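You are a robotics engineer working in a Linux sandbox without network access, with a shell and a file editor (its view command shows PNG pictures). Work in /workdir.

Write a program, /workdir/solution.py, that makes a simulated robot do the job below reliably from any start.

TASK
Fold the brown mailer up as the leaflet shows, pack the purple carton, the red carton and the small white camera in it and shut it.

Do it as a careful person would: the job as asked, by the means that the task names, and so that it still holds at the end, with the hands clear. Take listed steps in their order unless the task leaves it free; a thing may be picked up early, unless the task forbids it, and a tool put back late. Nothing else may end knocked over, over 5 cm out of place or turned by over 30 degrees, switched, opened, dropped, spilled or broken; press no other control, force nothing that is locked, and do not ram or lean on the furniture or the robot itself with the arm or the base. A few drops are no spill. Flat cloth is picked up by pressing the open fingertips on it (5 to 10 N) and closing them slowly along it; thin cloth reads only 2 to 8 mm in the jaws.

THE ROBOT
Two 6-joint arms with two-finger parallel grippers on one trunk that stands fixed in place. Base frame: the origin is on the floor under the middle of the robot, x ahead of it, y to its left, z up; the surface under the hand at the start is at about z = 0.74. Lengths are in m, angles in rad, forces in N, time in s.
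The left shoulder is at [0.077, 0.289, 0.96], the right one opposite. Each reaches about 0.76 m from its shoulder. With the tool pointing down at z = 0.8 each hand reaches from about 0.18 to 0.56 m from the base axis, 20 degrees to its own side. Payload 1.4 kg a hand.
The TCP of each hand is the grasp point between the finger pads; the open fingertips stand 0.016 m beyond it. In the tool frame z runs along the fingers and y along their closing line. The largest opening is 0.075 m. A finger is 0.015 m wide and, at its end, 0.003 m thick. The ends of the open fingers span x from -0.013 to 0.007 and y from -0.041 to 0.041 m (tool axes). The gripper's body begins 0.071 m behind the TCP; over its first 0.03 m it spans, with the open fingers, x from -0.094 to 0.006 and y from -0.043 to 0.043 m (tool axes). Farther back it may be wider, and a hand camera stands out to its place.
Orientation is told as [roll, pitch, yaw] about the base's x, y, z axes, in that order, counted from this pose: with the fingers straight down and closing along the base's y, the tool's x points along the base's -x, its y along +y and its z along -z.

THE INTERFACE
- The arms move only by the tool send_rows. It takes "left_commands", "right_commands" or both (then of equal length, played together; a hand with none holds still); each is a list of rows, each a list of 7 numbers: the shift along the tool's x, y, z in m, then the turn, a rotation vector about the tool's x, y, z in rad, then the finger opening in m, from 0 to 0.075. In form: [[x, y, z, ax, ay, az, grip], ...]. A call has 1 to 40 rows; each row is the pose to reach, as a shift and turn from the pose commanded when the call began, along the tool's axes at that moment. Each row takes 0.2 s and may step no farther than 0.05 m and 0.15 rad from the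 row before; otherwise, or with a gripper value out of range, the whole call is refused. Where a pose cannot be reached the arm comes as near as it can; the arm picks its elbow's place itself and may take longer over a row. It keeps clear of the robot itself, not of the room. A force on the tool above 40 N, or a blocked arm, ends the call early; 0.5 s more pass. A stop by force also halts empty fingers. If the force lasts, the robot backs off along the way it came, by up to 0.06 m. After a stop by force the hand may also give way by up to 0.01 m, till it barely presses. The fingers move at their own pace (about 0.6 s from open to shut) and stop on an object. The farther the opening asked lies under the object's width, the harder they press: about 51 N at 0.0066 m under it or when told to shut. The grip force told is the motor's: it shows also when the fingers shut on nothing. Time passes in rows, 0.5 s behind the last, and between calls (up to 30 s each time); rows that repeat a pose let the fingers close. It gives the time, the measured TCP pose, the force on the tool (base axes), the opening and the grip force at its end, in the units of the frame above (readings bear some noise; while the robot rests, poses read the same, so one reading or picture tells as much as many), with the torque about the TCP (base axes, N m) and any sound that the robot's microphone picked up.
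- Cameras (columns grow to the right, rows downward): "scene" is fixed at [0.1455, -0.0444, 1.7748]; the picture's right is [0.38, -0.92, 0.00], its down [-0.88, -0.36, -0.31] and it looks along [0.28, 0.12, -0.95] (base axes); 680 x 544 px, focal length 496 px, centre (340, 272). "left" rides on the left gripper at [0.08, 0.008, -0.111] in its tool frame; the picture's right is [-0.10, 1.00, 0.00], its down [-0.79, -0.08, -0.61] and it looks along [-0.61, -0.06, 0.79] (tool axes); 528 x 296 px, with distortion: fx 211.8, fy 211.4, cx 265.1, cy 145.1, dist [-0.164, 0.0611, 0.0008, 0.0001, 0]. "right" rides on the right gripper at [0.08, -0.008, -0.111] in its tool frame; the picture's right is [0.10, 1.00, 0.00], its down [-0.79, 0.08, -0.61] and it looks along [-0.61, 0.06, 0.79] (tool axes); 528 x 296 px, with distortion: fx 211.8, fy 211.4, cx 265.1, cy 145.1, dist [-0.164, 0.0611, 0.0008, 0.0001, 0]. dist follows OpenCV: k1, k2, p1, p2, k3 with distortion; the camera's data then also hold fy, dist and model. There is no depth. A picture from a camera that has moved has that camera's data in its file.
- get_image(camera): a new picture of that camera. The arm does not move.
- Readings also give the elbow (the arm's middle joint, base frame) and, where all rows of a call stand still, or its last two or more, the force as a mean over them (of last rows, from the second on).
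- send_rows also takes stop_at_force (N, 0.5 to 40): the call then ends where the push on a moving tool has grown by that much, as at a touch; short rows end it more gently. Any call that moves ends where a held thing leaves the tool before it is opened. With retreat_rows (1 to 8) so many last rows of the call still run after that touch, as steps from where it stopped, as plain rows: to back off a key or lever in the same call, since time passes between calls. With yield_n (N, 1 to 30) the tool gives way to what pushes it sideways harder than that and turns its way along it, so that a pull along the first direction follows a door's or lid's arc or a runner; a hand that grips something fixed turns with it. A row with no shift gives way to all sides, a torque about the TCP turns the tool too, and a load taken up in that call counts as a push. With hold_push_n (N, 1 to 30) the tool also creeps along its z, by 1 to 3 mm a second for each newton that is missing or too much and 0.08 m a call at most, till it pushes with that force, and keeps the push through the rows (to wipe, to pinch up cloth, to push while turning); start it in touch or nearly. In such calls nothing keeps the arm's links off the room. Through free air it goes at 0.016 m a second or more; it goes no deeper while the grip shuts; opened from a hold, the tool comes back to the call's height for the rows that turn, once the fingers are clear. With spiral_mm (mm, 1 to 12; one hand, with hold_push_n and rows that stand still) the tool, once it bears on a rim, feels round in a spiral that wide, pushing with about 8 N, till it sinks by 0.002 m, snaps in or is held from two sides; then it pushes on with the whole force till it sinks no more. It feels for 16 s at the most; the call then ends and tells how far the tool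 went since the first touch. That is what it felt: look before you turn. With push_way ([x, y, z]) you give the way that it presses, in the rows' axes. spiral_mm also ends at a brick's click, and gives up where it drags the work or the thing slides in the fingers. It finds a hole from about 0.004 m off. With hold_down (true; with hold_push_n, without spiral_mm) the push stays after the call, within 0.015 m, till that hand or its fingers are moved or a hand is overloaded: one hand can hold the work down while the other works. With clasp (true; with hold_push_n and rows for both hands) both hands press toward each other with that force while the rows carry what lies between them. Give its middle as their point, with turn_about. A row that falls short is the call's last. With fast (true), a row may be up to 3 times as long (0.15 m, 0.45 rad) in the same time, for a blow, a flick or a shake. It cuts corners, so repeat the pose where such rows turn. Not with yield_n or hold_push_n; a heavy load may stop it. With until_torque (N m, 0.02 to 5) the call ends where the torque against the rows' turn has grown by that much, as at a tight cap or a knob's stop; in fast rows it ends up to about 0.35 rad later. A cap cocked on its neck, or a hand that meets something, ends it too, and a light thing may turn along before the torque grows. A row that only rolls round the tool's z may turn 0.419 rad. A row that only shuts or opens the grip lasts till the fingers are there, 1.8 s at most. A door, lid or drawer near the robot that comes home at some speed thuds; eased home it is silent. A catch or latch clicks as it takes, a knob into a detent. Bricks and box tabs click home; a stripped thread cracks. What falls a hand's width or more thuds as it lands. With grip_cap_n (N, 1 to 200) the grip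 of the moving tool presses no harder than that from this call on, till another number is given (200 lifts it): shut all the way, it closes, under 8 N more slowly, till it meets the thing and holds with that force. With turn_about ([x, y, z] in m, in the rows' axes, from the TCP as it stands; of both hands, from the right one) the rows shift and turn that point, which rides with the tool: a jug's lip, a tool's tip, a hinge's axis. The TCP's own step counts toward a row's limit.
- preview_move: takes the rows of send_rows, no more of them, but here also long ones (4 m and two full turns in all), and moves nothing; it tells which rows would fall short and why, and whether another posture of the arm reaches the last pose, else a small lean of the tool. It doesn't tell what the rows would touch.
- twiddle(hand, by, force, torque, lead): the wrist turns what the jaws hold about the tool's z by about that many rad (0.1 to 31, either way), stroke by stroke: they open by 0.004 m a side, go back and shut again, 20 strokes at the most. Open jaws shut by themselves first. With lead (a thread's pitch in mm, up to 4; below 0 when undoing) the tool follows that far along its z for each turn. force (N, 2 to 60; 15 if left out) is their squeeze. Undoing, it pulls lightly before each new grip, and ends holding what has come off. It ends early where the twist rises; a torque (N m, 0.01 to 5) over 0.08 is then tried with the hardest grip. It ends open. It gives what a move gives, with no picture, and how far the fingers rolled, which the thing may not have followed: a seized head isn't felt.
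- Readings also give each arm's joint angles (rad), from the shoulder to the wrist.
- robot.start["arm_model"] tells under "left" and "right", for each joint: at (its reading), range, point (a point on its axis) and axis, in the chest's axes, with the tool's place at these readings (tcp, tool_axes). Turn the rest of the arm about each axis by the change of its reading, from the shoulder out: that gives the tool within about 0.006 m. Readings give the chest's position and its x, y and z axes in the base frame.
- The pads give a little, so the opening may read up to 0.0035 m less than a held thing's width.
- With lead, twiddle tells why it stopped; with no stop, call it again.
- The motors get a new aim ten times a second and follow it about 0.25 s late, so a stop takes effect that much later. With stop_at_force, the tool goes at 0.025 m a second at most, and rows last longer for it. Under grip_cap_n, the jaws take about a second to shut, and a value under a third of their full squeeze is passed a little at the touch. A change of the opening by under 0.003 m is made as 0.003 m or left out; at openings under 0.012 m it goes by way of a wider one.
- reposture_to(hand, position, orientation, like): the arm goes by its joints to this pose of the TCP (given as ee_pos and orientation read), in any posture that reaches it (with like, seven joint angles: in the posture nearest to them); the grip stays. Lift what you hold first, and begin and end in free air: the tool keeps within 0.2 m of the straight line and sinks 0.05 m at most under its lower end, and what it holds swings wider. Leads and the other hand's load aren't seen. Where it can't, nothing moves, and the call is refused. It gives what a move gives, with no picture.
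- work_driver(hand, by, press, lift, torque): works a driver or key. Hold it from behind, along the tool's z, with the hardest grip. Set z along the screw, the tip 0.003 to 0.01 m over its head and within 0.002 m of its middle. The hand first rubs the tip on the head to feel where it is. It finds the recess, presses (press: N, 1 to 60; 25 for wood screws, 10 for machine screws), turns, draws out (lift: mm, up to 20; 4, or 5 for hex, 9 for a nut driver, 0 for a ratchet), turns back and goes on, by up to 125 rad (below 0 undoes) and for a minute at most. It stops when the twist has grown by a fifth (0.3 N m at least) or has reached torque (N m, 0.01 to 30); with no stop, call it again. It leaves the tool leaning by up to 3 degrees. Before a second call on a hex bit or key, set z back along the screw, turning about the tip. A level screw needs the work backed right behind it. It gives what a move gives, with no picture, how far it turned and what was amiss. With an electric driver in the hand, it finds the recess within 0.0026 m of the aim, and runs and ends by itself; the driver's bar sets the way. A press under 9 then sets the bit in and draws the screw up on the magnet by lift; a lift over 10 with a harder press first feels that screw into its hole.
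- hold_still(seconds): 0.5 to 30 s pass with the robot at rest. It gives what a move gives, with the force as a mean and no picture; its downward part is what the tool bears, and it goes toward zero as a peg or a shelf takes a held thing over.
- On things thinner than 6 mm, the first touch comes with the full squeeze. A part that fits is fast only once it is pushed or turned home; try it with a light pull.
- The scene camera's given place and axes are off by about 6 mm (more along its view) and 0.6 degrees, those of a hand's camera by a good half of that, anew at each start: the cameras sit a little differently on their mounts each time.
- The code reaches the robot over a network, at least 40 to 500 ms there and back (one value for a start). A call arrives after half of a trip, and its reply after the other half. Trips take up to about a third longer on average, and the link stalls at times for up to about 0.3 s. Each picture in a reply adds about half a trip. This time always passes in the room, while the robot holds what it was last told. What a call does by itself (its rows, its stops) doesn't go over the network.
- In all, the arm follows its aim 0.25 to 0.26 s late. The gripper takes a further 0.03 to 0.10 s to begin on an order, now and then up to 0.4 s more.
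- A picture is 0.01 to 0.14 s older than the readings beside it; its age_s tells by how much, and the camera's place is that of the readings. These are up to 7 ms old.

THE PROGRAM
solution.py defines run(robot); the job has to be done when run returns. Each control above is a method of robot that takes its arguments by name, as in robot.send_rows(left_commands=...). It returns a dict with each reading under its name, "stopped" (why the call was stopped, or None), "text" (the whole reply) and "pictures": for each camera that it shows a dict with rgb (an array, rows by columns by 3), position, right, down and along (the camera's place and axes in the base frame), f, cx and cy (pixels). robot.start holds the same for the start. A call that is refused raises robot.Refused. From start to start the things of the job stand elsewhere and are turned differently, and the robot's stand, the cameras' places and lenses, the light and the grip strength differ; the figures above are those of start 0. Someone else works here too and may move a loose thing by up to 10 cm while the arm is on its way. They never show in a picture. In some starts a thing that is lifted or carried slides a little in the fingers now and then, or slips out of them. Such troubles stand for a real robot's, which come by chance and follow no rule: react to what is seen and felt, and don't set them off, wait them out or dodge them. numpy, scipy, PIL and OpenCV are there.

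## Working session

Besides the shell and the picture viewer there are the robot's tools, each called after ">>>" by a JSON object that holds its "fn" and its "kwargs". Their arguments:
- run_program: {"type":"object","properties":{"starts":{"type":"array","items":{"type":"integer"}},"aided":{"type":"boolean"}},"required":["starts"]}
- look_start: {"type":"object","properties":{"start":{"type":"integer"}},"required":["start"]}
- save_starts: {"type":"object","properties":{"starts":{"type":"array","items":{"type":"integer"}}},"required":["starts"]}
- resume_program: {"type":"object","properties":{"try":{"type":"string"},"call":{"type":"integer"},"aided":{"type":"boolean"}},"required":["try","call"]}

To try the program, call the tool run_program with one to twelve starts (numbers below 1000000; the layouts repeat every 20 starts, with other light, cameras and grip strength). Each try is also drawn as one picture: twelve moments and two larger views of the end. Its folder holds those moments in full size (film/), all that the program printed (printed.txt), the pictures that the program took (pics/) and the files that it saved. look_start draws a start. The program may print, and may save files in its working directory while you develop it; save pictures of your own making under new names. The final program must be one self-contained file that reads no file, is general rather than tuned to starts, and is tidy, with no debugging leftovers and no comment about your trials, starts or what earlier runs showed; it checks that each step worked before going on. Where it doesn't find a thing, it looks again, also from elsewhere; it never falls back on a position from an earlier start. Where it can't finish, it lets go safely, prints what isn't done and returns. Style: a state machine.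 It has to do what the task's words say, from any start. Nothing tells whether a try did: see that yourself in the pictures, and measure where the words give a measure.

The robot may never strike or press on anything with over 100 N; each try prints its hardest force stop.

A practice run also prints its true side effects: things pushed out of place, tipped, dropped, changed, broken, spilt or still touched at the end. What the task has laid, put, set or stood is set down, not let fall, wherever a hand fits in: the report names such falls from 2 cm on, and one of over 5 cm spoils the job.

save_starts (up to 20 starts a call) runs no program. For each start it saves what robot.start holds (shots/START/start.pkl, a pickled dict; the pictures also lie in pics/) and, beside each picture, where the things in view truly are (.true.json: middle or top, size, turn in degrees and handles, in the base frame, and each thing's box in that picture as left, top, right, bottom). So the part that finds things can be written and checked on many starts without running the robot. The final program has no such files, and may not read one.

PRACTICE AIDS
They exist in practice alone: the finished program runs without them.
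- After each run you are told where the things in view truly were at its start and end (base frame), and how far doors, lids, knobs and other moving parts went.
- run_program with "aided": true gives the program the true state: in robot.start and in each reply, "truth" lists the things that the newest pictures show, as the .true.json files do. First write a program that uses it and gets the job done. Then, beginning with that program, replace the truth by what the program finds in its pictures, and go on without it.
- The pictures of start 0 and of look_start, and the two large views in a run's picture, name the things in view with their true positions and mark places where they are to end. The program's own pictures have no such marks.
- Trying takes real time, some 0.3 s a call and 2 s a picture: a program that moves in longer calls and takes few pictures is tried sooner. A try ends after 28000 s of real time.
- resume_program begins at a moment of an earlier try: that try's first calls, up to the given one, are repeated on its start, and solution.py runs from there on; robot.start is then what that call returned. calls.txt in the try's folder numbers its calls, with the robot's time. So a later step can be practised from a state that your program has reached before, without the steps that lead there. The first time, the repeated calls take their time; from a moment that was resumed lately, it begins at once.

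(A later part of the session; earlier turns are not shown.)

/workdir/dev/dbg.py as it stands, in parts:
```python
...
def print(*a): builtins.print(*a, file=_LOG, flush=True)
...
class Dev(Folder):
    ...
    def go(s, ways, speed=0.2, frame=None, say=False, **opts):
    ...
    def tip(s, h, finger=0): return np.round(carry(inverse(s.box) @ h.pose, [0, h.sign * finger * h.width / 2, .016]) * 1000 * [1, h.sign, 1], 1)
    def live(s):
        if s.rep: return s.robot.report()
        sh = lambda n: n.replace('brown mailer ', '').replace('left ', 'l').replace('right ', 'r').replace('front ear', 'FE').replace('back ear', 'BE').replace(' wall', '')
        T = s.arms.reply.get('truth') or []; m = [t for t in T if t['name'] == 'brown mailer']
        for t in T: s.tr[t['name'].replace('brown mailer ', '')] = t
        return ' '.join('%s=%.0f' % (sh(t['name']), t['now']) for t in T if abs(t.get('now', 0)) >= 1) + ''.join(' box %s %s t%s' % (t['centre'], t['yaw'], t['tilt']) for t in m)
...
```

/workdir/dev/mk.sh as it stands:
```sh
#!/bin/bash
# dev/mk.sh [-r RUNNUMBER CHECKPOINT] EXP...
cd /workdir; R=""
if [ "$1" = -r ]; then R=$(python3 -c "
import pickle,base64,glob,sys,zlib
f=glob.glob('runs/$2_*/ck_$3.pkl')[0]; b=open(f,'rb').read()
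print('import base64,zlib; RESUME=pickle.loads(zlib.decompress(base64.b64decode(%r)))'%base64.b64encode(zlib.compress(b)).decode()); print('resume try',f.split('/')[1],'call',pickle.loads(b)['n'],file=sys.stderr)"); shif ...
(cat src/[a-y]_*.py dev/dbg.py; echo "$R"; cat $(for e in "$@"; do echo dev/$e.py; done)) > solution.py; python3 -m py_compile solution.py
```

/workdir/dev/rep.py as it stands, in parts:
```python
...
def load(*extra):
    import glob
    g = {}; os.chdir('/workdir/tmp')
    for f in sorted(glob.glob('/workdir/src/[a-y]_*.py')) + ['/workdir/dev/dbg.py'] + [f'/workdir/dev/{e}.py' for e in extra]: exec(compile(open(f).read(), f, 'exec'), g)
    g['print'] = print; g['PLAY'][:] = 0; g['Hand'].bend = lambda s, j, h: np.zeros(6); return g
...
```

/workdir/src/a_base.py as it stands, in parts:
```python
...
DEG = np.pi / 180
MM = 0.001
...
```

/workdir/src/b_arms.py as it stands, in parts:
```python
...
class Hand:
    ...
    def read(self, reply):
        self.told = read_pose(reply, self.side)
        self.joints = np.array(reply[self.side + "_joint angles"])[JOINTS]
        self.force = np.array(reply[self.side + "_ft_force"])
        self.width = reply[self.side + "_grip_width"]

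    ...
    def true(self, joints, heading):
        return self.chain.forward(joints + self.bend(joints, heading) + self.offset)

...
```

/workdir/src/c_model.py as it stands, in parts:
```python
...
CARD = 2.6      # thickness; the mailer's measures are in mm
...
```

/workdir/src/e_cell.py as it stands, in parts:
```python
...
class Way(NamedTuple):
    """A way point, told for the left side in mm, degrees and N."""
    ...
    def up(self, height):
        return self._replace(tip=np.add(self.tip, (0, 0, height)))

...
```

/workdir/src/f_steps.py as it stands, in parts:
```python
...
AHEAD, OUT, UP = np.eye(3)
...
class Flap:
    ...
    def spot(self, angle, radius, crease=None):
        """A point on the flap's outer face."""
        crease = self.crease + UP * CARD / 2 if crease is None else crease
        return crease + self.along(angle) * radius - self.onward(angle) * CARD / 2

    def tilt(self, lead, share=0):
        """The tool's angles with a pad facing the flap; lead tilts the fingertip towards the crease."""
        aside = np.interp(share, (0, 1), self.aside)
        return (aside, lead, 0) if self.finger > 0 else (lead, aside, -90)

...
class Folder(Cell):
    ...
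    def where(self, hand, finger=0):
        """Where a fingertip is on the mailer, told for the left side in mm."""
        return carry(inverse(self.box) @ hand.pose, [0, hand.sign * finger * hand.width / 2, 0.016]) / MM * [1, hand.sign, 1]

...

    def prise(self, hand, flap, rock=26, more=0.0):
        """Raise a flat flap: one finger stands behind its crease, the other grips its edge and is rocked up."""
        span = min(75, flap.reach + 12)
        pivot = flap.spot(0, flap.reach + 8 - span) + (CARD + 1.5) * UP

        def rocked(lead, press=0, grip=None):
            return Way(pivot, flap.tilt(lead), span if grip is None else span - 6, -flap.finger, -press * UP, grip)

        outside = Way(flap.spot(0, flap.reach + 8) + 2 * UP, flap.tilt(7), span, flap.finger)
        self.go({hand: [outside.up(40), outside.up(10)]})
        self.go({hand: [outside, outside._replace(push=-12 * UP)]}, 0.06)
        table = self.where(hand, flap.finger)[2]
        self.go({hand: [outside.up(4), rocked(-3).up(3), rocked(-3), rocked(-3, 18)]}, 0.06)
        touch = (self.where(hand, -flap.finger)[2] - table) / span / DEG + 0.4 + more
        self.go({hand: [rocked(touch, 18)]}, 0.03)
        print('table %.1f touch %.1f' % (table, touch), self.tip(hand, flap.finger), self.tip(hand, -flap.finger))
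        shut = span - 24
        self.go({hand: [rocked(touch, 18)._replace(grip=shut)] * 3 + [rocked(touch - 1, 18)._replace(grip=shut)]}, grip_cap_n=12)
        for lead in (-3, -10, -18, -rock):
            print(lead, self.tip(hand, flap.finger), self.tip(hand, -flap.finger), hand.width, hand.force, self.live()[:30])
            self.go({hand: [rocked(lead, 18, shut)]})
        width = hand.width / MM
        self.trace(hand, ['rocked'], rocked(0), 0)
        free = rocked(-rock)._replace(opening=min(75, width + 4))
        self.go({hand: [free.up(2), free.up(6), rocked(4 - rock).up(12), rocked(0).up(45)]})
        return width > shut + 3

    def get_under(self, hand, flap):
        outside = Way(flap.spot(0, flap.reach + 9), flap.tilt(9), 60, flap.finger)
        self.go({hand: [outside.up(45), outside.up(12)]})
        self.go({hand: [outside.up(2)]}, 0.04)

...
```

View /workdir/start0/pics/000_scene.png

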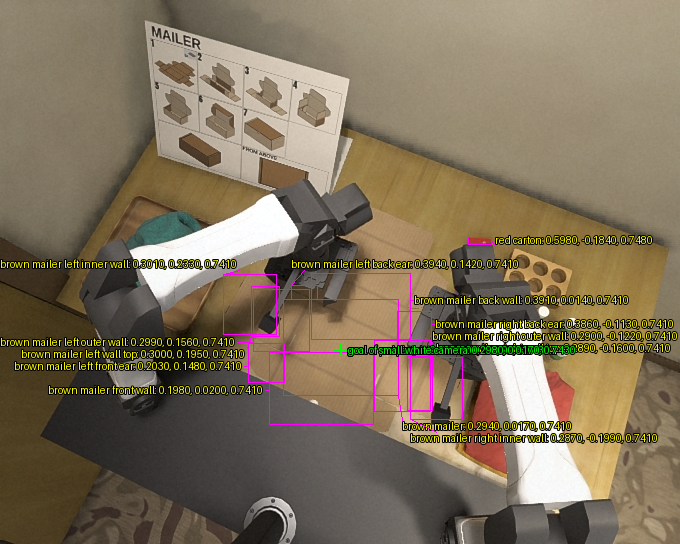

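```bash
cd /workdir && cat dev/rep.py; cat runs/034_start11/out.txt | cut -c1-170; python3 -c "
import json
d=json.load(open('shots/11/pics/000_scene.true.json'))
for t in (d if isinstance(d,list) else d.get('things',d)): print({k:v for k,v in t.items() if k!='box'})
" | cut -c1-330
```

```text
"""Own physics replica with a mock of the robot's interface (no pictures)."""
import sys, os, pickle, mujoco, numpy as np, cv2
from scipy.spatial import ConvexHull
G = {}
for f in ('a_base', 'c_model'): exec(open(f'/workdir/src/{f}.py').read(), G)
globals().update({k: v for k, v in G.items() if not k.startswith('__')})
ST = pickle.load(open('/workdir/shots/0/start.pkl', 'rb'))
KP = np.array([80, 80, 80, 10, 10, 10.]); FR = np.array([0.005, 0.014, 0.010, 0.008, 0.008, 0.009])
def S(a): return ' '.join('%.5f' % x for x in np.ravel(a))
def quat(R): return Rotation.from_matrix(R).as_quat()[[3, 0, 1, 2]]
def boxpts(x, y, z): return np.array([[a, b, c] for a in x for b in y for c in z], float)
def cyl(c, ax, r, h):
    ax = unit(ax); a = unit(np.cross(ax, [.3, .5, .8])); b = np.cross(ax, a)
    return np.array([np.array(c) + s * h * ax + r * (np.cos(t) * a + np.sin(t) * b) for s in (1, -1) for t in np.arange(10) * np.pi / 5])
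def fsec(z, x0): t = 3 + (16 - z) * 22 / 84; return [(6.5 if z < 10 else 5.5, 0, z), (6.5 if z < 10 else 5.5, t, z), (x0, 0, z), (x0, min(t, 3 + (16 - z) * .12), z)]
FING = [np.array(fsec(16, -5) + fsec(0, -12)), np.array(fsec(0, -12) + fsec(-8, -27) + fsec(-38, -55) + fsec(-58, -94) + fsec(-68, -94))]
BODY = {'rail': boxpts((-94, 6), (-43, 43), (-85, -70)), 'cyl': cyl((-44, 0, -141), (0, 0, 1), 31, 56), 'cam': boxpts((72, 102), (-20, 20), (-136, -106)), 'brk': boxpts((-14, 80), (-12, 12), (-140, -125))}
from scipy.optimize import nnls
def hulldist(A, B):
    c = A.mean(0); M = np.zeros((5, len(A) + len(B))); M[:3, :len(A)] = (A - c).T; M[:3, len(A):] = (c - B).T; M[3, :len(A)] = 10; M[4, len(A):] = 10
    return nnls(M, np.array([0, 0, 0, 10., 10]), maxiter=500)[1]
class Refused(Exception): pass
class Rep:
    Refused = Refused
    def __init__(s, box=(.35, .03, 0), angles={}, k=1.4, mu=.36, muc=.4, items=None, earbase=True, yt=-.358, xt=.353):
        s.meshes = {}; s.col = {}; s.ch = {h: Chain(ST['arm_model'][h], np.array([0, 0, .96])) for h in SIDES}
        def geom(name, pts, col, extra=''):
            s.meshes[name] = np.array(pts); s.col[name] = col; return f'<geom name="{name}" type="mesh" mesh="{name}" {extra}/>'
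        def panel(n):
            par, pt, ax, o = PANELS[n]; o = o.copy(); c = o.mean(0)
            if n == 'front': o = o[[0, 1, 2, -1]]
            if par: o[:2] += np.cross(ax, [0, 0, 1])[:2] * -.0004
            L = np.linalg.norm(o[1] - o[0]); kk = k * L
            j = '<freejoint name="box"/>' if not par else f'<joint name="{n}" pos="{S(pt)}" axis="{S(ax)}" stiffness="{kk}" frictionloss="{kk * 10 * DEG}" damping="{kk * .02}" armature="1e-4" range="-2.0 {2.44 if n in ("front", "back") else 3.1}" solreffriction=".004 1" solimpfriction=".999 .9999 .001"/>'
            g = geom(n, [[*p, z] for p in o for z in (0, CARD * MM)], (110, 160, 205), f'density="190" friction="{muc}" contype="2" conaffinity="7"')
            return f'<body name="{n}">{j}{g}' + ''.join(panel(m) for m in PANELS if PANELS[m][0] == n) + '</body>'
        def arm(h):
            ch = s.ch[h]; x = ''; T = ch.tool; P = ch.points; A = ch.axes; rob = 'contype="4" conaffinity="7" mass="0" friction="1" priority="2"'; c = h[0].upper()
            for i, m in enumerate((.5, 1.2, 1., .45, .4, .7)):
                com = (P[i] + P[i + 1]) / 2 if i < 5 else carry(T, [-.03, 0, -.1])
                x += f'<body name="{h}{i}" gravcomp="1"><inertial pos="{S(com)}" mass="{m}" diaginertia="{S([m * .002] * 3)}"/><joint name="{h}{i}" pos="{S(P[i])}" axis="{S(A[i])}" armature="{.03 if i < 3 else .004}" frictionloss="{KP[i] * FR[i]}" solreffriction=".004 1" solimpfriction=".999 .9999 .001"/>'
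                if i == 2: x += geom(c + 'fore', cyl((P[2] + P[3]) / 2 + [0, 0, .03], P[3] - P[2], .035, .13), (230, 230, 230), rob)
                if i == 3: x += geom(c + 'j4', cyl(P[3], A[3], .032, .035), (90, 90, 90), rob) + geom(c + 'j5', cyl(P[4] + unit(P[4] - P[5]) * [1, 1, 0] * .03, A[4], .03, .03), (90, 90, 90), rob)
            for n, p in BODY.items(): x += geom(c + n, carry(T, p * MM), (70, 70, 70), rob)
            for sg in (1, -1):
                x += f'<body name="{h}f{sg}" gravcomp="1"><inertial pos="{S(T[:3, 3])}" mass=".05" diaginertia="1e-5 1e-5 1e-5"/><joint name="{h}f{sg}" type="slide" axis="{S(T[:3, 1] * sg)}" range="0 .0375" armature=".3" damping="60"/>'
                x += ''.join(geom(f'{c}{"tip" if i == 0 else "fin"}{"+" if sg * SIDES[h] > 0 else "-"}', carry(T, p * [1, sg, 1] * MM), (60, 60, 60) if i else (40, 40, 120), rob) for i, p in enumerate(FING)) + '</body>'
            return x + '</body>' * 6
        st = 'contype="1" conaffinity="6"'
        w = f'<geom name="table" type="plane" size="2 2 .1" pos="0 0 .74" friction="{mu}" priority="1" {st}/>' + geom('shelf', boxpts((-.075, .17), (-.44, .44), (.8, .855)), (120, 120, 120), st)
        w += geom('shirts', boxpts((xt - .115, xt + .115), (yt - .095, yt + .095), (.74, .782)), (60, 60, 200), st) + geom('bottles', boxpts((xt + .127, xt + .215), (yt - .043, yt + .103), (.74, .824)), (90, 160, 90), st)
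        w += geom('tray', boxpts((xt - .123, xt + .123), (yt + .677, yt + .94), (.74, .775)), (40, 80, 120), st) + geom('teal', boxpts((xt - .06, xt + .08), (yt + .72, yt + .9), (.74, .84)), (130, 130, 20), st)
        w += geom('leaflet', np.array([[xt + a, yt + b, c] for a, c in ((.28, .74), (.43, .995), (.43, .74)) for b in (.51, .94)]), (220, 220, 220), st)
        for n, (p, sz) in (items or {}).items():
            w += f'<body name="{n}" pos="{S([p[0], p[1], TABLE + sz[2] / 2])}" euler="0 0 {p[2]}"><freejoint/>' + geom(n, boxpts(*[(-a / 2, a / 2) for a in sz]), (160, 60, 160), 'contype="2" conaffinity="7" mass=".04" friction=".5"') + '</body>'
        w += panel('base') + arm('left') + arm('right')
        act = ''.join(f'<position joint="{h}{i}" kp="{KP[i]}" kv="{KP[i] * .07}"/>' for h in SIDES for i in range(6)) + ''.join(f'<position joint="{h}f1" kp="15000" forcerange="-100 100"/>' for h in SIDES)
        eq = ''.join(f'<joint joint1="{h}f1" joint2="{h}f-1" solref=".004 1" solimp=".99 .999 .001"/>' for h in SIDES)
        ex = ''.join(f'<exclude body1="{h}{a}" body2="{h}{b}"/>' for h in SIDES for a, b in [(2, 5), (3, 5), ('f1', 'f-1'), (3, 'f1'), (3, 'f-1')])
        ex += ''.join(f'<exclude body1="base" body2="{h} {e} ear"/>' for h in SIDES for e in ('front', 'back') if not earbase)
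        ex += ''.join(f'<exclude body1="{h} outer" body2="{h} inner"/>' for h in SIDES)
        ms = ''.join(f'<mesh name="{n}" vertex="{S(p)}"/>' for n, p in s.meshes.items())
        s.m = m = mujoco.MjModel.from_xml_string(f'<mujoco><compiler angle="radian"/><option timestep=".002" integrator="implicitfast" cone="elliptic" impratio="10"/><default><geom solref=".005 1" solimp=".98 .995 .0005"/></default><asset>{ms}</asset><worldbody>{w}</worldbody><actuator>{act}</actuator><equality>{eq}</equality><contact>{ex}</contact></mujoco>')
        s.d = d = mujoco.MjData(m); s.names = [n for n in PANELS if n != 'base']; s.qa = np.array([m.joint(n).qposadr[0] for n in s.names])
        s.ja = {h: np.array([m.joint(f'{h}{i}').qposadr[0] for i in range(6)]) for h in SIDES}
        d.joint('box').qpos = [box[0], box[1], TABLE, *quat(rot_z(box[2] * DEG))]
        a = np.array([angles.get(n, angles.get(n.split(' ', 1)[-1], 0)) for n in s.names]) * DEG; d.qpos[s.qa] = a; m.qpos_spring[s.qa] = a - np.clip(a, -9 * DEG, 9 * DEG)
        s.q = {h: s.ch[h].at.copy() for h in SIDES}; s.cmd = {h: s.ch[h].tool.copy() for h in SIDES}; s.g = {h: .075 for h in SIDES}; s.gn = dict(s.g); s.err = {h: np.eye(4) for h in SIDES}
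        for h in SIDES:
            for sg in (1, -1): d.joint(f'{h}f{sg}').qpos = .0375
        s.y0 = np.array([25 if 'ear' in n else 19 for n in s.names]) * DEG; s.u = np.zeros(12); s.cons = {}; s.gaps = {}; s.peak = np.zeros((2, len(s.names))); s.latched = set(); s.frames = []; s.hull = {n: ConvexHull(p) for n, p in s.meshes.items()}
        for h in SIDES:
            s.cmd[h] = pose([.27, SIDES[h] * .26, 1.0], DOWN); s.q[h] = s.ch[h].solve(s.cmd[h], s.ch[h].at); d.qpos[s.ja[h]] = s.q[h] - s.ch[h].at
        s.u = np.r_[[d.qpos[s.ja[h]] for h in SIDES]].ravel(); s.run(.1); s.start = dict(s.reply(), arm_model=ST['arm_model']); s.clear()
    def near(s):
        m = s.m
        if not hasattr(s, 'pairs'):
            L, R, T = [[n for n in s.meshes if f(n)] for f in (lambda n: n[0] == 'L', lambda n: n[0] == 'R', lambda n: n in ('shelf', 'shirts', 'bottles', 'tray', 'teal', 'leaflet'))]
            s.pairs = [(a, b, .025 if any(x[1:] in ('j4', 'j5', 'fore') for x in (a, b)) else .010) for a in L for b in R] + [(a, b, .012) for a in L + R for b in T]
            s.pid = np.array([(m.geom(a).id, m.geom(b).id) for a, b, _ in s.pairs]); s.d2 = mujoco.MjData(m); s.arm = [n for n in L + R if n[1:4] != 'tip']
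        s.d2.qpos[:] = s.d.qpos
        for h in SIDES: s.d2.qpos[s.ja[h]] = s.q[h] - s.ch[h].at
        mujoco.mj_kinematics(m, s.d2); a, b = s.pid.T
        for d in (s.d, s.d2):
            P = {}
            for i in np.nonzero(np.linalg.norm(d.geom_xpos[a] - d.geom_xpos[b], axis=1) < m.geom_rbound[a] + m.geom_rbound[b] + .025)[0]:
                x, y, lim = s.pairs[i]
                if d is s.d2 and y[0] != 'R' and y != 'shelf': continue
                for n in (x, y):
                    if n not in P: P[n] = s.pts(n, d); P[n] = (P[n], P[n].min(0), P[n].max(0))
                if max((P[x][1] - P[y][2]).max(), (P[y][1] - P[x][2]).max()) > lim: continue
                g = hulldist(P[x][0], P[y][0]); key = x + '~' + y
                if g < lim: s.gaps[key] = min(s.gaps.get(key, 99), g * 1000)
        for n in s.arm:
            g = s.pts(n)[:, 2].min() - TABLE
            if g < (.004 if 'fin' in n else .012): s.gaps[n + '~table'] = min(s.gaps.get(n + '~table', 99), g * 1000)
    def pts(s, n, d=None):
        b = (d or s.d).body(s.m.geom(n).bodyid[0]); return s.meshes[n] @ b.xmat.reshape(3, 3).T + b.xpos
    def clear(s): s.cons = {}; s.gaps = {}; s.peak[:] = s.d.qpos[s.qa]
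    def run(s, dur, q0=None):
        m, d = s.m, s.d; n = int(round(dur / .02)); q1 = np.r_[[s.q[h] - s.ch[h].at for h in SIDES]].ravel(); f = np.zeros(6)
        for i in range(n):
            s.u += .13 * ((q1 if q0 is None else q0 + (q1 - q0) * (i + 1) / n) - s.u); d.ctrl[:12] = s.u
            for j, h in enumerate(SIDES): s.gn[h] += np.clip(s.g[h] - s.gn[h], -.0025, .0025); d.ctrl[12 + j] = s.gn[h] / 2
            mujoco.mj_step(m, d, 10); a = d.qpos[s.qa]; p = m.qpos_spring[s.qa]
            p = np.clip(p, np.where(a > s.y0, np.maximum(.565 * (a - s.y0), 0), a - 41 * DEG), a + 41 * DEG)
            for h in SIDES:
                ix = [s.names.index(f'{h} {x}') for x in ('outer', 'top', 'inner')]
                if abs(a[ix[0]] / DEG - 90) < 8 and abs(a[ix].sum() / DEG - 270) < 6: s.latched.add(h)
                if h in s.latched: p[ix] = np.pi / 2; m.jnt_stiffness[[m.joint(s.names[k]).id for k in ix]] = 1.5
            m.qpos_spring[s.qa] = p; s.peak = np.array([np.minimum(s.peak[0], a), np.maximum(s.peak[1], a)])
            if i % 10 == 9: s.near()
            if i % 2 == 0:
                for k in range(d.ncon):
                    g1, g2 = d.contact.geom[k]
                    if g1 == 0 and m.geom_contype[g2] == 2: continue
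                    mujoco.mj_contactForce(m, d, k, f)
                    if f[0] > .15: key = '/'.join(sorted((m.geom(g1).name, m.geom(g2).name))); s.cons[key] = max(s.cons.get(key, 0), f[0])
    def reply(s):
        r = dict(stopped=None, t=s.d.time, text='')
        for h in SIDES:
            ch = s.ch[h]; q = s.d.qpos[s.ja[h]] + ch.at; T, J = ch.jacobian(q); F = -np.linalg.solve(J.T, KP * (s.q[h] - q))
            r.update({h + '_ee_pos': T[:3, 3], h + '_orientation': Rotation.from_matrix(T[:3, :3] @ DOWN).as_euler('xyz'), h + '_joint angles': np.insert(q, 2, 0), h + '_ft_force': F[:3], h + '_grip_width': 2 * s.d.joint(h + 'f1').qpos[0]})
        return r
    def send_rows(s, left_commands=None, right_commands=None, **kw):
        rows = {h: r for h, r in (('left', left_commands), ('right', right_commands)) if r}; c0 = dict(s.cmd)
        if 'grip_cap_n' in kw:
            for h in rows: s.m.actuator_forcerange[12 + list(SIDES).index(h)] = np.array([-2, 2]) * min(50, kw['grip_cap_n'])
        for i in range(len(next(iter(rows.values())))):
            q0 = np.r_[[s.q[h] - s.ch[h].at for h in SIDES]].ravel()
            for h, r in rows.items(): s.cmd[h] = c0[h] @ nudge(np.array(r[i][:6])); s.q[h] = s.ch[h].solve(s.cmd[h], s.q[h]); s.g[h] = r[i][6]
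            s.run(.2, q0)
        s.run(.6); return s.reply()
    def reposture_to(s, hand, position, orientation):
        s.cmd[hand] = pose(position, Rotation.from_euler('xyz', orientation).as_matrix() @ DOWN); s.q[hand] = s.ch[hand].solve(s.cmd[hand], s.q[hand]); s.run(.4); return s.reply()
    def hold_still(s, seconds): s.run(seconds); return s.reply()
    def base(s): b = s.d.body('base'); return pose(b.xpos, b.xmat.reshape(3, 3))
    def angles(s): return dict(zip(s.names, s.d.qpos[s.qa] / DEG))
    def report(s):
        sh = lambda n: n.replace('left ', 'l').replace('right ', 'r').replace('front ear', 'FE').replace('back ear', 'BE')
        B = s.base(); rv = rotvec(B[:3, :3]) / DEG; a = s.d.qpos[s.qa] / DEG; lo, hi = s.peak / DEG
        t = ' '.join(f'{sh(n)}={x:.0f}' + (f'[{l:.0f}..{u:.0f}]' if max(u - x, x - l) > 4 and (u - x > 4 and x - l > 4 or True) else '') for n, x, l, u in zip(s.names, a, lo, hi) if u - l > 2)
        t = f'    box {B[0, 3] * 1000:.0f} {B[1, 3] * 1000:.0f} z{(B[2, 3] - TABLE) * 1000:.0f} yaw {rv[2]:.0f} | {t} | ' + ' '.join(f'{sh(k)}:{v:.0f}' for k, v in s.cons.items() if not (k[1:4] == 'tip' and k.endswith('/base') and v < 30)) + ''.join(f' !{k}={v:.0f}' for k, v in s.gaps.items()) + (f' LATCHED {s.latched}' if s.latched else '')
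        s.clear(); return t
    def draw(s, az, el, size=330, span=.42, at=(0, 0, .08)):
        az, el = az * DEG, el * DEG; f = -np.array([np.cos(el) * np.cos(az), np.cos(el) * np.sin(az), np.sin(el)]); r = unit(np.cross(f, [0, 0, 1.])); dn = np.cross(f, r)
        c = s.base()[:3, 3] * [1, 1, 0] + [0, 0, TABLE] + at; im = np.full((size, size, 3), 245, np.uint8); zb = np.full((size, size), 1e9); X, Y = np.meshgrid(np.arange(size), np.arange(size))
        for n, p in s.meshes.items():
            if n in ('shelf', 'leaflet', 'teal') and el < 60 * DEG: continue
            b = s.d.body(s.m.geom(n).bodyid[0]); R = b.xmat.reshape(3, 3); V = (p @ R.T + b.xpos - c) @ np.array([r, dn, f]).T * size / span + [size / 2, size / 2, 0]
            for tri, eq in zip(s.hull[n].simplices, s.hull[n].equations):
                N = np.array([r, dn, f]) @ R @ eq[:3]
                if N[2] > -1e-3: continue
                mk = np.zeros((size, size), np.uint8); cv2.fillConvexPoly(mk, np.round(V[tri, :2]).astype(np.int32), 1); ys, xs = np.nonzero(mk)
                z = np.clip(V[tri[0], 2] - (N[0] * (xs - V[tri[0], 0]) + N[1] * (ys - V[tri[0], 1])) / N[2], V[tri, 2].min(), V[tri, 2].max()); ok = z < zb[ys, xs]
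                zb[ys[ok], xs[ok]] = z[ok]; im[ys[ok], xs[ok]] = np.clip(np.array(s.col[n]) * (.8 + .45 * N @ [-.45, -.6, -.5]) + 15, 0, 255)
        e = cv2.Laplacian(np.minimum(zb, 600).astype(np.float32), cv2.CV_32F); im[e > 2.5] = 0
        return im
    def snap(s, *views, tag='', **kw):
        for v in views or ((200, 35),): im = s.draw(*v, **kw); cv2.putText(im, tag, (3, 12), 0, .45, (200, 0, 0)); s.frames.append(im)
    def save(s, cols=4):
        if s.frames:
            fr = s.frames + [s.frames[0] * 0] * (-len(s.frames) % cols); cv2.imwrite('/workdir/tmp/a.png', np.vstack([np.hstack(fr[i:i + cols]) for i in range(0, len(fr), cols)]))
def load(*extra):
    import glob
    g = {}; os.chdir('/workdir/tmp')
    for f in sorted(glob.glob('/workdir/src/[a-y]_*.py')) + ['/workdir/dev/dbg.py'] + [f'/workdir/dev/{e}.py' for e in extra]: exec(compile(open(f).read(), f, 'exec'), g)
    g['print'] = print; g['PLAY'][:] = 0; g['Hand'].bend = lambda s, j, h: np.zeros(6); return g
def one(a):
    import io, contextlib, traceback
    i, spec = a; out = io.StringIO()
    with contextlib.redirect_stdout(out):
        g = load(sys.argv[1]); su = dict(g.get('SETUP', {})); b = list(su.get('box', (.355, .03, 0)))
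        for kv in spec.split(','):
            if '=' not in kv: b[1] = float(kv)
            elif kv[:2] == 'x=': b[0] = float(kv[2:])
            elif kv[:4] == 'yaw=': b[2] = float(kv[4:])
            elif kv[0].isupper(): g[kv.split('=')[0]] = eval(kv.split('=')[1])
            else: su[kv.split('=')[0]] = eval(kv.split('=')[1])
        su.update(box=b); su.setdefault('yt', b[1] - .39); r = Rep(**su); print('==', spec)
        try: g['run'](r)
        except (g['Trouble'], AssertionError) as e: print('TROUBLE', e, [f.lineno for f in traceback.extract_tb(e.__traceback__) if 'src/f' in f.filename or 'dev/r' in f.filename][1:])
        finally:
            if i == 0: r.save(g.get('COLS', 4))
if __name__ == '__main__':
    with multiprocessing.Pool(2) as p:
        for o in p.imap(one, list(enumerate(sys.argv[2:] or ['0.04']))): print(o, end='')
-- front
table 3.4 touch 0.7 [-143.8   55.     4. ] [-69.1  54.5   4.1]
-3 [-136.6   55.2    4.6] [-71.5  55.1   3.9] 0.0651 [-3.2 -2.  22.2] front=2 box [0.384, 0.002, 0.7
-10 [-135.2   55.2    8.7] [-70.3  55.    4.4] 0.0651 [-2.8 -1.3 21.1] front=5 box [0.384, 0.002, 0.7
-18 [-133.1   55.    16.1] [-69.   54.6   4.8] 0.0651 [-3.1 -0.5 20.7] front=11 box [0.384, 0.002, 0.
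-26 [-128.4   54.5   25.5] [-66.3  54.    6. ] 0.0651 [-2.9 -0.3 19.9] front=19 box [0.384, 0.002, 0.
    rocked err [-1.1 -1.   1.3] x0.0 w51.9 front=2 box [0.384, 0.002, 0.741] -91.0 t0
FAILED
{'name': 'brown mailer', 'centre': [0.369, 0.002, 0.741], 'size': [0.206, 0.123, 0.003], 'yaw': -92.0, 'tilt': 0, 'foot_top_z': [0.74, 0.743]}
{'name': 'purple carton', 'centre': [0.495, -0.225, 0.748], 'size': [0.048, 0.075, 0.016], 'yaw': -86.0, 'tilt': 0, 'foot_top_z': [0.74, 0.756]}
{'name': 'brown mailer inside', 'top': [0.373, 0.002, 0.743], 'size': [0.162, 0.096], 'yaw': -92.0}
{'name': 'red carton', 'centre': [0.634, -0.232, 0.748], 'size': [0.048, 0.075, 0.016], 'yaw': -119.0, 'tilt': 0, 'foot_top_z': [0.74, 0.756]}
{'name': 'small white camera', 'centre': [0.483, 0.225, 0.754], 'size': [0.052, 0.062, 0.028], 'yaw': -85.0, 'tilt': 0, 'foot_top_z': [0.74, 0.768]}
{'name': 'brown mailer right wall top', 'centre': [0.363, -0.176, 0.741], 'moves': 'turns', 'axis': [-1.0, 0.03, 0.0], 'pivot': [0.363, -0.172, 0.741], 'now': 0.0, 'shut_open': [90.0, 0.0]}
{'name': 'brown mailer right inner wall', 'centre': [0.362, -0.214, 0.741], 'handles': [[0.361, -0.241, 0.741]], 'moves': 'turns', 'axis': [-1.0, 0.03, 0.0], 'pivot': [0.363, -0.179, 0.741], 'now': 0.0, 'shut_open': [90.0, 0.0]}
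{'name': 'brown mailer left front ear', 'centre': [0.277, 0.133, 0.741], 'handles': [[0.282, 0.154, 0.741]], 'moves': 'turns', 'axis': [1.0, -0.03, 0.0], 'pivot': [0.274, 0.105, 0.741], 'now': -0.0, 'shut_open': [90.0, 0.0]}
{'name': 'brown mailer right outer wall', 'centre': [0.364, -0.137, 0.741], 'moves': 'turns', 'axis': [-1.0, 0.03, 0.0], 'pivot': [0.365, -0.101, 0.741], 'now': 0.0, 'shut_open': [90.0, 0.0]}
{'name': 'brown mailer left outer wall', 'centre': [0.373, 0.141, 0.741], 'moves': 'turns', 'axis': [1.0, -0.03, 0.0], 'pivot': [0.372, 0.105, 0.741], 'now': 0.0, 'shut_open': [90.0, 0.0]}
{'name': 'brown mailer left wall top', 'centre': [0.375, 0.18, 0.741], 'moves': 'turns', 'axis': [1.0, -0.03, 0.0], 'pivot': [0.374, 0.176, 0.741], 'now': 0.0, 'shut_open': [90.0, 0.0]}
{'name': 'brown mailer left inner wall', 'centre': [0.376, 0.218, 0.741], 'handles': [[0.377, 0.245, 0.741]], 'moves': 'turns', 'axis': [1.0, -0.03, 0.0], 'pivot': [0.375, 0.183, 0.741], 'now': 0.0, 'shut_open': [90.0, 0.0]}
{'name': 'brown mailer right front ear', 'centre': [0.269, -0.122, 0.741], 'handles': [[0.272, -0.144, 0.741]], 'moves': 'turns', 'axis': [-1.0, 0.03, 0.0], 'pivot': [0.268, -0.095, 0.741], 'now': -0.0, 'shut_open': [90.0, 0.0]}
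{'name': 'brown mailer right back ear', 'centre': [0.46, -0.129, 0.741], 'handles': [[0.456, -0.15, 0.741]], 'moves': 'turns', 'axis': [-1.0, 0.03, 0.0], 'pivot': [0.463, -0.101, 0.741], 'now': 0.0, 'shut_open': [90.0, 0.0]}
{'name': 'brown mailer front wall', 'centre': [0.272, 0.005, 0.741], 'moves': 'turns', 'axis': [0.03, 1.0, 0.0], 'pivot': [0.307, 0.004, 0.741], 'now': 0.0, 'shut_open': [90.0, 0.0]}
{'name': 'travel bottle', 'centre': [0.495, -0.32, 0.782], 'size': [0.029, 0.029, 0.084], 'yaw': -115.0, 'tilt': 0, 'foot_top_z': [0.74, 0.824]}
```

```bash
cd /workdir && python3 - <<'EOF'
import re
p='src/f_steps.py'; s=open(p).read()
a=s.index('    def prise('); b=s.index('    def get_under(')
s=s[:a]+'''    def prise(self, hand, flap):
        """Raise a flat flap: one finger stands at its crease, the other grips its edge and is rocked up."""
        span, shut = 75, 50
        pivot = flap.spot(0, flap.reach + 7 - span) + (CARD + 1.5) * UP

        def rocked(lead, press=0, grip=None):
            return Way(pivot, flap.tilt(lead), span if grip is None else span - 6, -flap.finger, -press * UP, grip)

        outside = Way(flap.spot(0, flap.reach + 7) + 2 * UP, flap.tilt(7), span, flap.finger)
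        self.go({hand: [outside.up(40), outside.up(10)]})
        self.go({hand: [outside, outside._replace(push=-12 * UP)]}, 0.06)
        table = self.where(hand, flap.finger)[2]
        self.go({hand: [outside.up(4), rocked(-3).up(3), rocked(-3), rocked(-3, 18)]}, 0.06)
        touch = (self.where(hand, -flap.finger)[2] - table) / span / DEG + 0.4
        held = 0
        for _ in range(4):
            self.go({hand: [rocked(touch, 18)]}, 0.03)
            self.go({hand: [rocked(touch, 18)._replace(grip=shut)] * 3 + [rocked(touch - 1, 18)._replace(grip=shut)]}, grip_cap_n=12)
            width = hand.width / MM
            print('touch %.1f' % touch, self.tip(hand, flap.finger), self.tip(hand, -flap.finger), width, self.live()[:30])
            if width < shut + 3:
                touch += 1.2
                self.go({hand: [rocked(-6)._replace(grip=shut).up(3), rocked(-6).up(5), rocked(-3), rocked(-3, 18)]})
                continue
            rock = -22 - 7 * held
            self.go({hand: [rocked(rock, 18, shut)]})
            held += hand.width / MM > shut + 3
            print('  rocked', self.tip(hand, flap.finger), self.tip(hand, -flap.finger), hand.width, self.live()[:30])
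            free = [rocked(rock, 8), rocked(rock).up(4), rocked(-8).up(6)]
            if held == 2:
                break
            pivot = pivot - flap.outward * np.clip(flap.reach - 1.5 - width, -3, 6)
            self.go({hand: free + [rocked(-4).up(3)]})
            self.go({hand: [rocked(-3), rocked(-3, 18)]}, 0.06)
        self.go({hand: [rocked(-22, 8), rocked(-22).up(5), rocked(-15).up(14), rocked(0).up(45)]})
        return held > 0

'''+s[b:]
open(p,'w').write(s)
EOF
python3 dev/rep.py e22 0.002,TRACE=0,x=.385,FROM=\"front\",STOP=\"front\" | cut -c1-200; dev/mk.sh -r 032 slide e22
```

```text
== 0.002,TRACE=0,x=.385,FROM="front",STOP="front"
-- front
touch 2.0 [-132.3   55.8    2.3] [-71.4  56.1   3.5] 60.92652498493076     box 385 2 z-0 yaw -2 |  | 
  rocked [-126.2   56.5   30. ] [-71.   55.7   7.4] 0.05958513822972851     box 385 2 z-0 yaw -2 | fro
touch 2.0 [-132.3   56.     2.6] [-62.2  56.2   3.5] 70.13362747152078     box 385 3 z-0 yaw -2 | fro
  rocked [-121.8   56.9   38.2] [-64.1  55.7   5.1] 0.0664980427070846     box 385 3 z-0 yaw -2 | fro
set     box 385 3 z-0 yaw -2 | front=12[12..31] | Ltip+/front:20 Ltip-/front:17
over*     box 385 3 z-0 yaw -2 | front=138[12..138] lFE=-2 rFE=-2 | Ltip-/table:5 Ltip-/front:9 lFE/louter:6 rFE/router:6 base/lFE:14 base/rFE:14
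rest     box 385 3 z-0 yaw -2 | front=77[77..138] | base/lFE:14 base/rFE:14 Ltip-/front:9 lFE/louter:5 rFE/router:5resume try 032_start11 call 35
```

>>> {"fn": "resume_program", "kwargs": {"try": "032_start11", "call": 35, "aided": true}}

```text
start 11: the program ran to its end; ended at 170 s after 111 calls; force stops 0; side effects: mailer is still touched; picture: runs/035_start11/film.png
truly, at the start (base frame, m): brown mailer middle [0.369, 0.002, 0.741], turned -92.0 degrees; purple carton middle [0.495, -0.225, 0.748], turned -86.0 degrees; brown mailer inside top [0.373, 0.002, 0.743], turned -92.0 degrees; red carton middle [0.634, -0.232, 0.748], turned -119.0 degrees; small white camera middle [0.483, 0.225, 0.754], turned -85.0 degrees; brown mailer right wall top middle [0.363, -0.176, 0.741], turned to 0.0 degrees (shut 90.0, open 0.0); brown mailer right inner wall middle [0.362, -0.214, 0.741], turned to 0.0 degrees (shut 90.0, open 0.0); brown mailer left front ear middle [0.277, 0.133, 0.741], turned to -0.0 degrees (shut 90.0, open 0.0); brown mailer right outer wall middle [0.364, -0.137, 0.741], turned to 0.0 degrees (shut 90.0, open 0.0); brown mailer left outer wall middle [0.373, 0.141, 0.741], turned to 0.0 degrees (shut 90.0, open 0.0); brown mailer left wall top middle [0.375, 0.18, 0.741], turned to 0.0 degrees (shut 90.0, open 0.0); brown mailer left inner wall middle [0.376, 0.218, 0.741], turned to 0.0 degrees (shut 90.0, open 0.0); brown mailer right front ear middle [0.269, -0.122, 0.741], turned to -0.0 degrees (shut 90.0, open 0.0); brown mailer right back ear middle [0.46, -0.129, 0.741], turned to 0.0 degrees (shut 90.0, open 0.0); brown mailer front wall middle [0.272, 0.005, 0.741], turned to 0.0 degrees (shut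 90.0, open 0.0); travel bottle middle [0.495, -0.32, 0.782], turned -115.0 degrees
truly, at the end (base frame, m): brown mailer middle [0.385, 0.002, 0.741], turned -92.0 degrees; purple carton middle [0.495, -0.225, 0.748], turned -86.0 degrees; brown mailer inside top [0.389, 0.002, 0.743], turned -92.0 degrees; red carton middle [0.634, -0.232, 0.748], turned -119.0 degrees; small white camera middle [0.483, 0.225, 0.754], turned -85.0 degrees; brown mailer right back ear middle [0.477, -0.096, 0.769], turned to 99.2 degrees (shut 90.0, open 0.0); brown mailer left front ear middle [0.347, 0.102, 0.78], turned to 92.8 degrees (shut 90.0, open 0.0); brown mailer left outer wall middle [0.389, 0.141, 0.742], turned to 0.1 degrees (shut 90.0, open 0.0); brown mailer left back ear middle [0.483, 0.099, 0.769], turned to 90.5 degrees (shut 90.0, open 0.0); brown mailer back wall middle [0.482, -0.001, 0.741], turned to -0.0 degrees (shut 90.0, open 0.0); brown mailer front wall middle [0.317, 0.004, 0.776], turned to 79.5 degrees (shut 90.0, open 0.0); brown mailer left wall top middle [0.39, 0.18, 0.742], turned to 0.0 degrees (shut 90.0, open 0.0); brown mailer right outer wall middle [0.38, -0.137, 0.742], turned to 0.0 degrees (shut 90.0, open 0.0); brown mailer right front ear middle [0.341, -0.095, 0.78], turned to 93.2 degrees (shut 90.0, open 0.0); brown mailer right wall top middle [0.379, -0.176, 0.742], turned to 0.0 degrees (shut 90.0, open 0.0); brown mailer right lid wing middle [0.574, -0.123, 0.742], turned to 0.0 degrees (shut 90.0, open 0.0)
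truly, parts that move: brown mailer right wall top turns from 90 (shut) to 0 (open) degrees: 0 at the start, 0 to 0 on the way, 0 at the end; brown mailer right inner wall turns from 90 (shut) to 0 (open) degrees: 0 at the start, 0 to 0 on the way, -0 at the end; brown mailer left front ear turns from 90 (shut) to 0 (open) degrees: -0 at the start, -8 to 163.6 on the way, 92.8 at the end; brown mailer right outer wall turns from 90 (shut) to 0 (open) degrees: 0 at the start, 0 to 0.1 on the way, 0 at the end; brown mailer left outer wall turns from 90 (shut) to 0 (open) degrees: 0 at the start, 0 to 0.1 on the way, 0.1 at the end; brown mailer left wall top turns from 90 (shut) to 0 (open) degrees: 0 at the start, 0 to 0 on the way, 0 at the end; brown mailer left inner wall turns from 90 (shut) to 0 (open) degrees: 0 at the start, 0 to 0 on the way, -0 at the end; brown mailer right front ear turns from 90 (shut) to 0 (open) degrees: -0 at the start, -8 to 164.7 on the way, 93.2 at the end
```

```bash
cd /workdir && cut -c1-150 $(ls -d runs/* | tail -1)/out.txt
```

```text
-- front
touch 0.9 [-136.9   56.6    4.7] [-70.6  56.5   3.9] 66.3 front=2 box [0.384, 0.002, 0.7
  rocked [-126.2   56.3   29.4] [-64.5  55.8   5.4] 0.0663 front=23 box [0.384, 0.002, 0.
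touch 0.9 [-136.    57.     4.4] [-67.3  57.1   3.6] 68.7 front=6 box [0.384, 0.002, 0.7
  rocked [-120.8   57.9   37. ] [-62.4  55.5   5. ] 0.0666 front=33 box [0.384, 0.002, 0.
set    box [0.384, 0.002, 0.741] -91.0 0 front wall=12
    26 err [1.1 2.6 0.4] x-0.1 w50.7 front=21 box [0.384, 0.002, 0.741] -91.0 t0
    54 err [-0.9  1.5 -0.5] x0.0 w39.9 front=49 box [0.385, 0.001, 0.741] -92.0 t0
    82 err [5.1 0.8 0.1] x-0.7 w30.9 front=87 box [0.385, 0.001, 0.741] -92.0 t0
    110 err [ 2.2  1.5 -1.1] x-1.1 w21.9 front=114 box [0.385, 0.001, 0.741] -92.0 t0
    138 err [-3.1  1.2 -0.3] x-0.8 w21.9 front=138 lFE=-6 rFE=-6 box [0.385, 0.001, 0.741] -92.0 t0
over*    box [0.385, 0.001, 0.741] -92.0 0 lFE=-8 rFE=-8
rest    box [0.385, 0.001, 0.741] -92.0 0 front wall=79 lFE=-1 rFE=-1
CK front 70 t=82
-- fe1
    grip err [-6.   2.3 -2.6] x0.0 w19.2 lFE=10 front=80 rFE=-1 box [0.385, 0.002, 0.741] -92.0 t0
ear*    box [0.385, 0.002, 0.741] -92.0 0 lFE=164 front wall=83
rest*    box [0.385, 0.002, 0.741] -92.0 0 front wall=79 lFE=93
CK fe1 81 t=102
-- be1
    edge err [-1.6  0.7  2.5] x0.0 w50.4 front=79 rFE=-1 lFE=93 box [0.385, 0.002, 0.741] -92.0 t0
    lifted err [-2.3  2.  -7.1] x0.0 w50.1 lBE=20 front=79 rFE=-1 lFE=93 box [0.385, 0.002, 0.741] -92.0 t0
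set    box [0.385, 0.002, 0.741] -92.0 0 lBE=4
    26 err [ 0.8  2.  -0.2] x0.2 w50.1 lBE=7 front=79 rFE=-1 lFE=93 box [0.385, 0.002, 0.741] -92.0 t0
    55 err [ 1.5 11.8 -0.1] x1.6 w39.3 lBE=35 front=79 rFE=-1 lFE=93 box [0.385, 0.001, 0.741] -92.0 t0
    84 err [  1.  -16.8   9.7] x0.1 w27.9 lBE=103 front=79 rFE=-1 lFE=93 box [0.385, 0.001, 0.741] -92.0 t0
    113 err [-2.  -9.2  3.1] x-1.0 w21.9 lBE=122 front=79 rFE=-1 lFE=93 box [0.385, 0.001, 0.741] -92.0 t0
    141 err [-2.1 -5.   0.2] x-1.4 w21.9 lBE=148 front=79 rFE=-1 lFE=93 box [0.385, 0.001, 0.741] -92.0 t0
    170 err [-2.7 -1.6  2.1] x-1.2 w21.9 lBE=172 front=79 rFE=-1 lFE=93 box [0.385, 0.001, 0.741] -92.0 t0
over*    box [0.385, 0.001, 0.741] -92.0 0 
rest*    box [0.385, 0.001, 0.741] -92.0 0 lBE=98
CK be1 106 t=122
-- fe2
    grip err [-6.1  3.  -2.9] x0.0 w15.9 rFE=10 lFE=93 lBE=91 front=81 box [0.385, 0.002, 0.741] -92.0 t0
ear*    box [0.385, 0.002, 0.741] -92.0 0 rFE=165 front wall=83
rest*    box [0.385, 0.002, 0.741] -92.0 0 rFE=93 front wall=80
CK fe2 121 t=149
-- be2
    edge err [-2.2 -2.7  0.7] x0.0 w50.7 lFE=93 lBE=91 front=80 box [0.385, 0.002, 0.741] -92.0 t0
    lifted err [-1.9  2.6 -7.6] x0.0 w50.7 rBE=23 lFE=93 lBE=91 front=80 box [0.385, 0.002, 0.741] -92.0 t0
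set    box [0.385, 0.002, 0.741] -92.0 0 rBE=6
    26 err [ 1.   2.6 -0.7] x0.3 w51.9 rBE=11 lFE=93 lBE=90 front=80 box [0.385, 0.002, 0.741] -92.0 t0
    55 err [1.5 6.3 1.6] x0.9 w41.1 rBE=44 lFE=93 lBE=90 front=80 rFE=93 box [0.385, 0.002, 0.741] -92.0 t0
    84 err [  2.  -12.3   6.8] x-0.6 w29.4 rBE=98 lFE=93 lBE=90 front=80 rFE=93 box [0.385, 0.002, 0.741] -92.0 t0
    113 err [-0.2 -5.   0.1] x-1.3 w23.7 rBE=118 lFE=93 lBE=90 front=80 rFE=93 box [0.385, 0.002, 0.741] -92.0 t0
    141 err [-0.2 -2.7 -0.6] x-1.6 w23.7 rBE=145 lFE=93 lBE=90 front=80 rFE=93 box [0.385, 0.002, 0.741] -92.0 t0
    170 err [ 0.1 -0.7  0.4] x-1.6 w23.4 rBE=172 lFE=93 lBE=90 front=80 rFE=93 box [0.385, 0.002, 0.741] -92.0 t0
over*    box [0.385, 0.002, 0.741] -92.0 0 
rest*    box [0.385, 0.002, 0.741] -92.0 0 rBE=99
CK be2 146 t=169
```

```bash
cd /workdir
ls runs/035_start11 runs/035_start11/pics | head -60
```

```text
runs/035_start11:
calls.txt
ck_be1.pkl
ck_be2.pkl
ck_fe1.pkl
ck_fe2.pkl
ck_front.pkl
film
film.png
out.txt
pics
printed.txt
solution.py

runs/035_start11/pics:
041_right.json
041_right.png
042_left.json
042_left.png
043_right.json
043_right.png
064_scene.json
064_scene.png
065_left.json
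065_left.png
066_right.json
066_right.png
077_scene.json
077_scene.png
078_left.json
078_left.png
079_right.json
079_right.png
081_scene.json
081_scene.png
082_left.json
082_left.png
083_right.json
083_right.png
090_scene.json
090_scene.png
091_left.json
091_left.png
092_right.json
092_right.png
094_scene.json
094_scene.png
095_left.json
095_left.png
096_right.json
096_right.png
104_scene.json
104_scene.png
105_left.json
105_left.png
106_right.json
106_right.png
117_scene.json
117_scene.png
118_left.json
```

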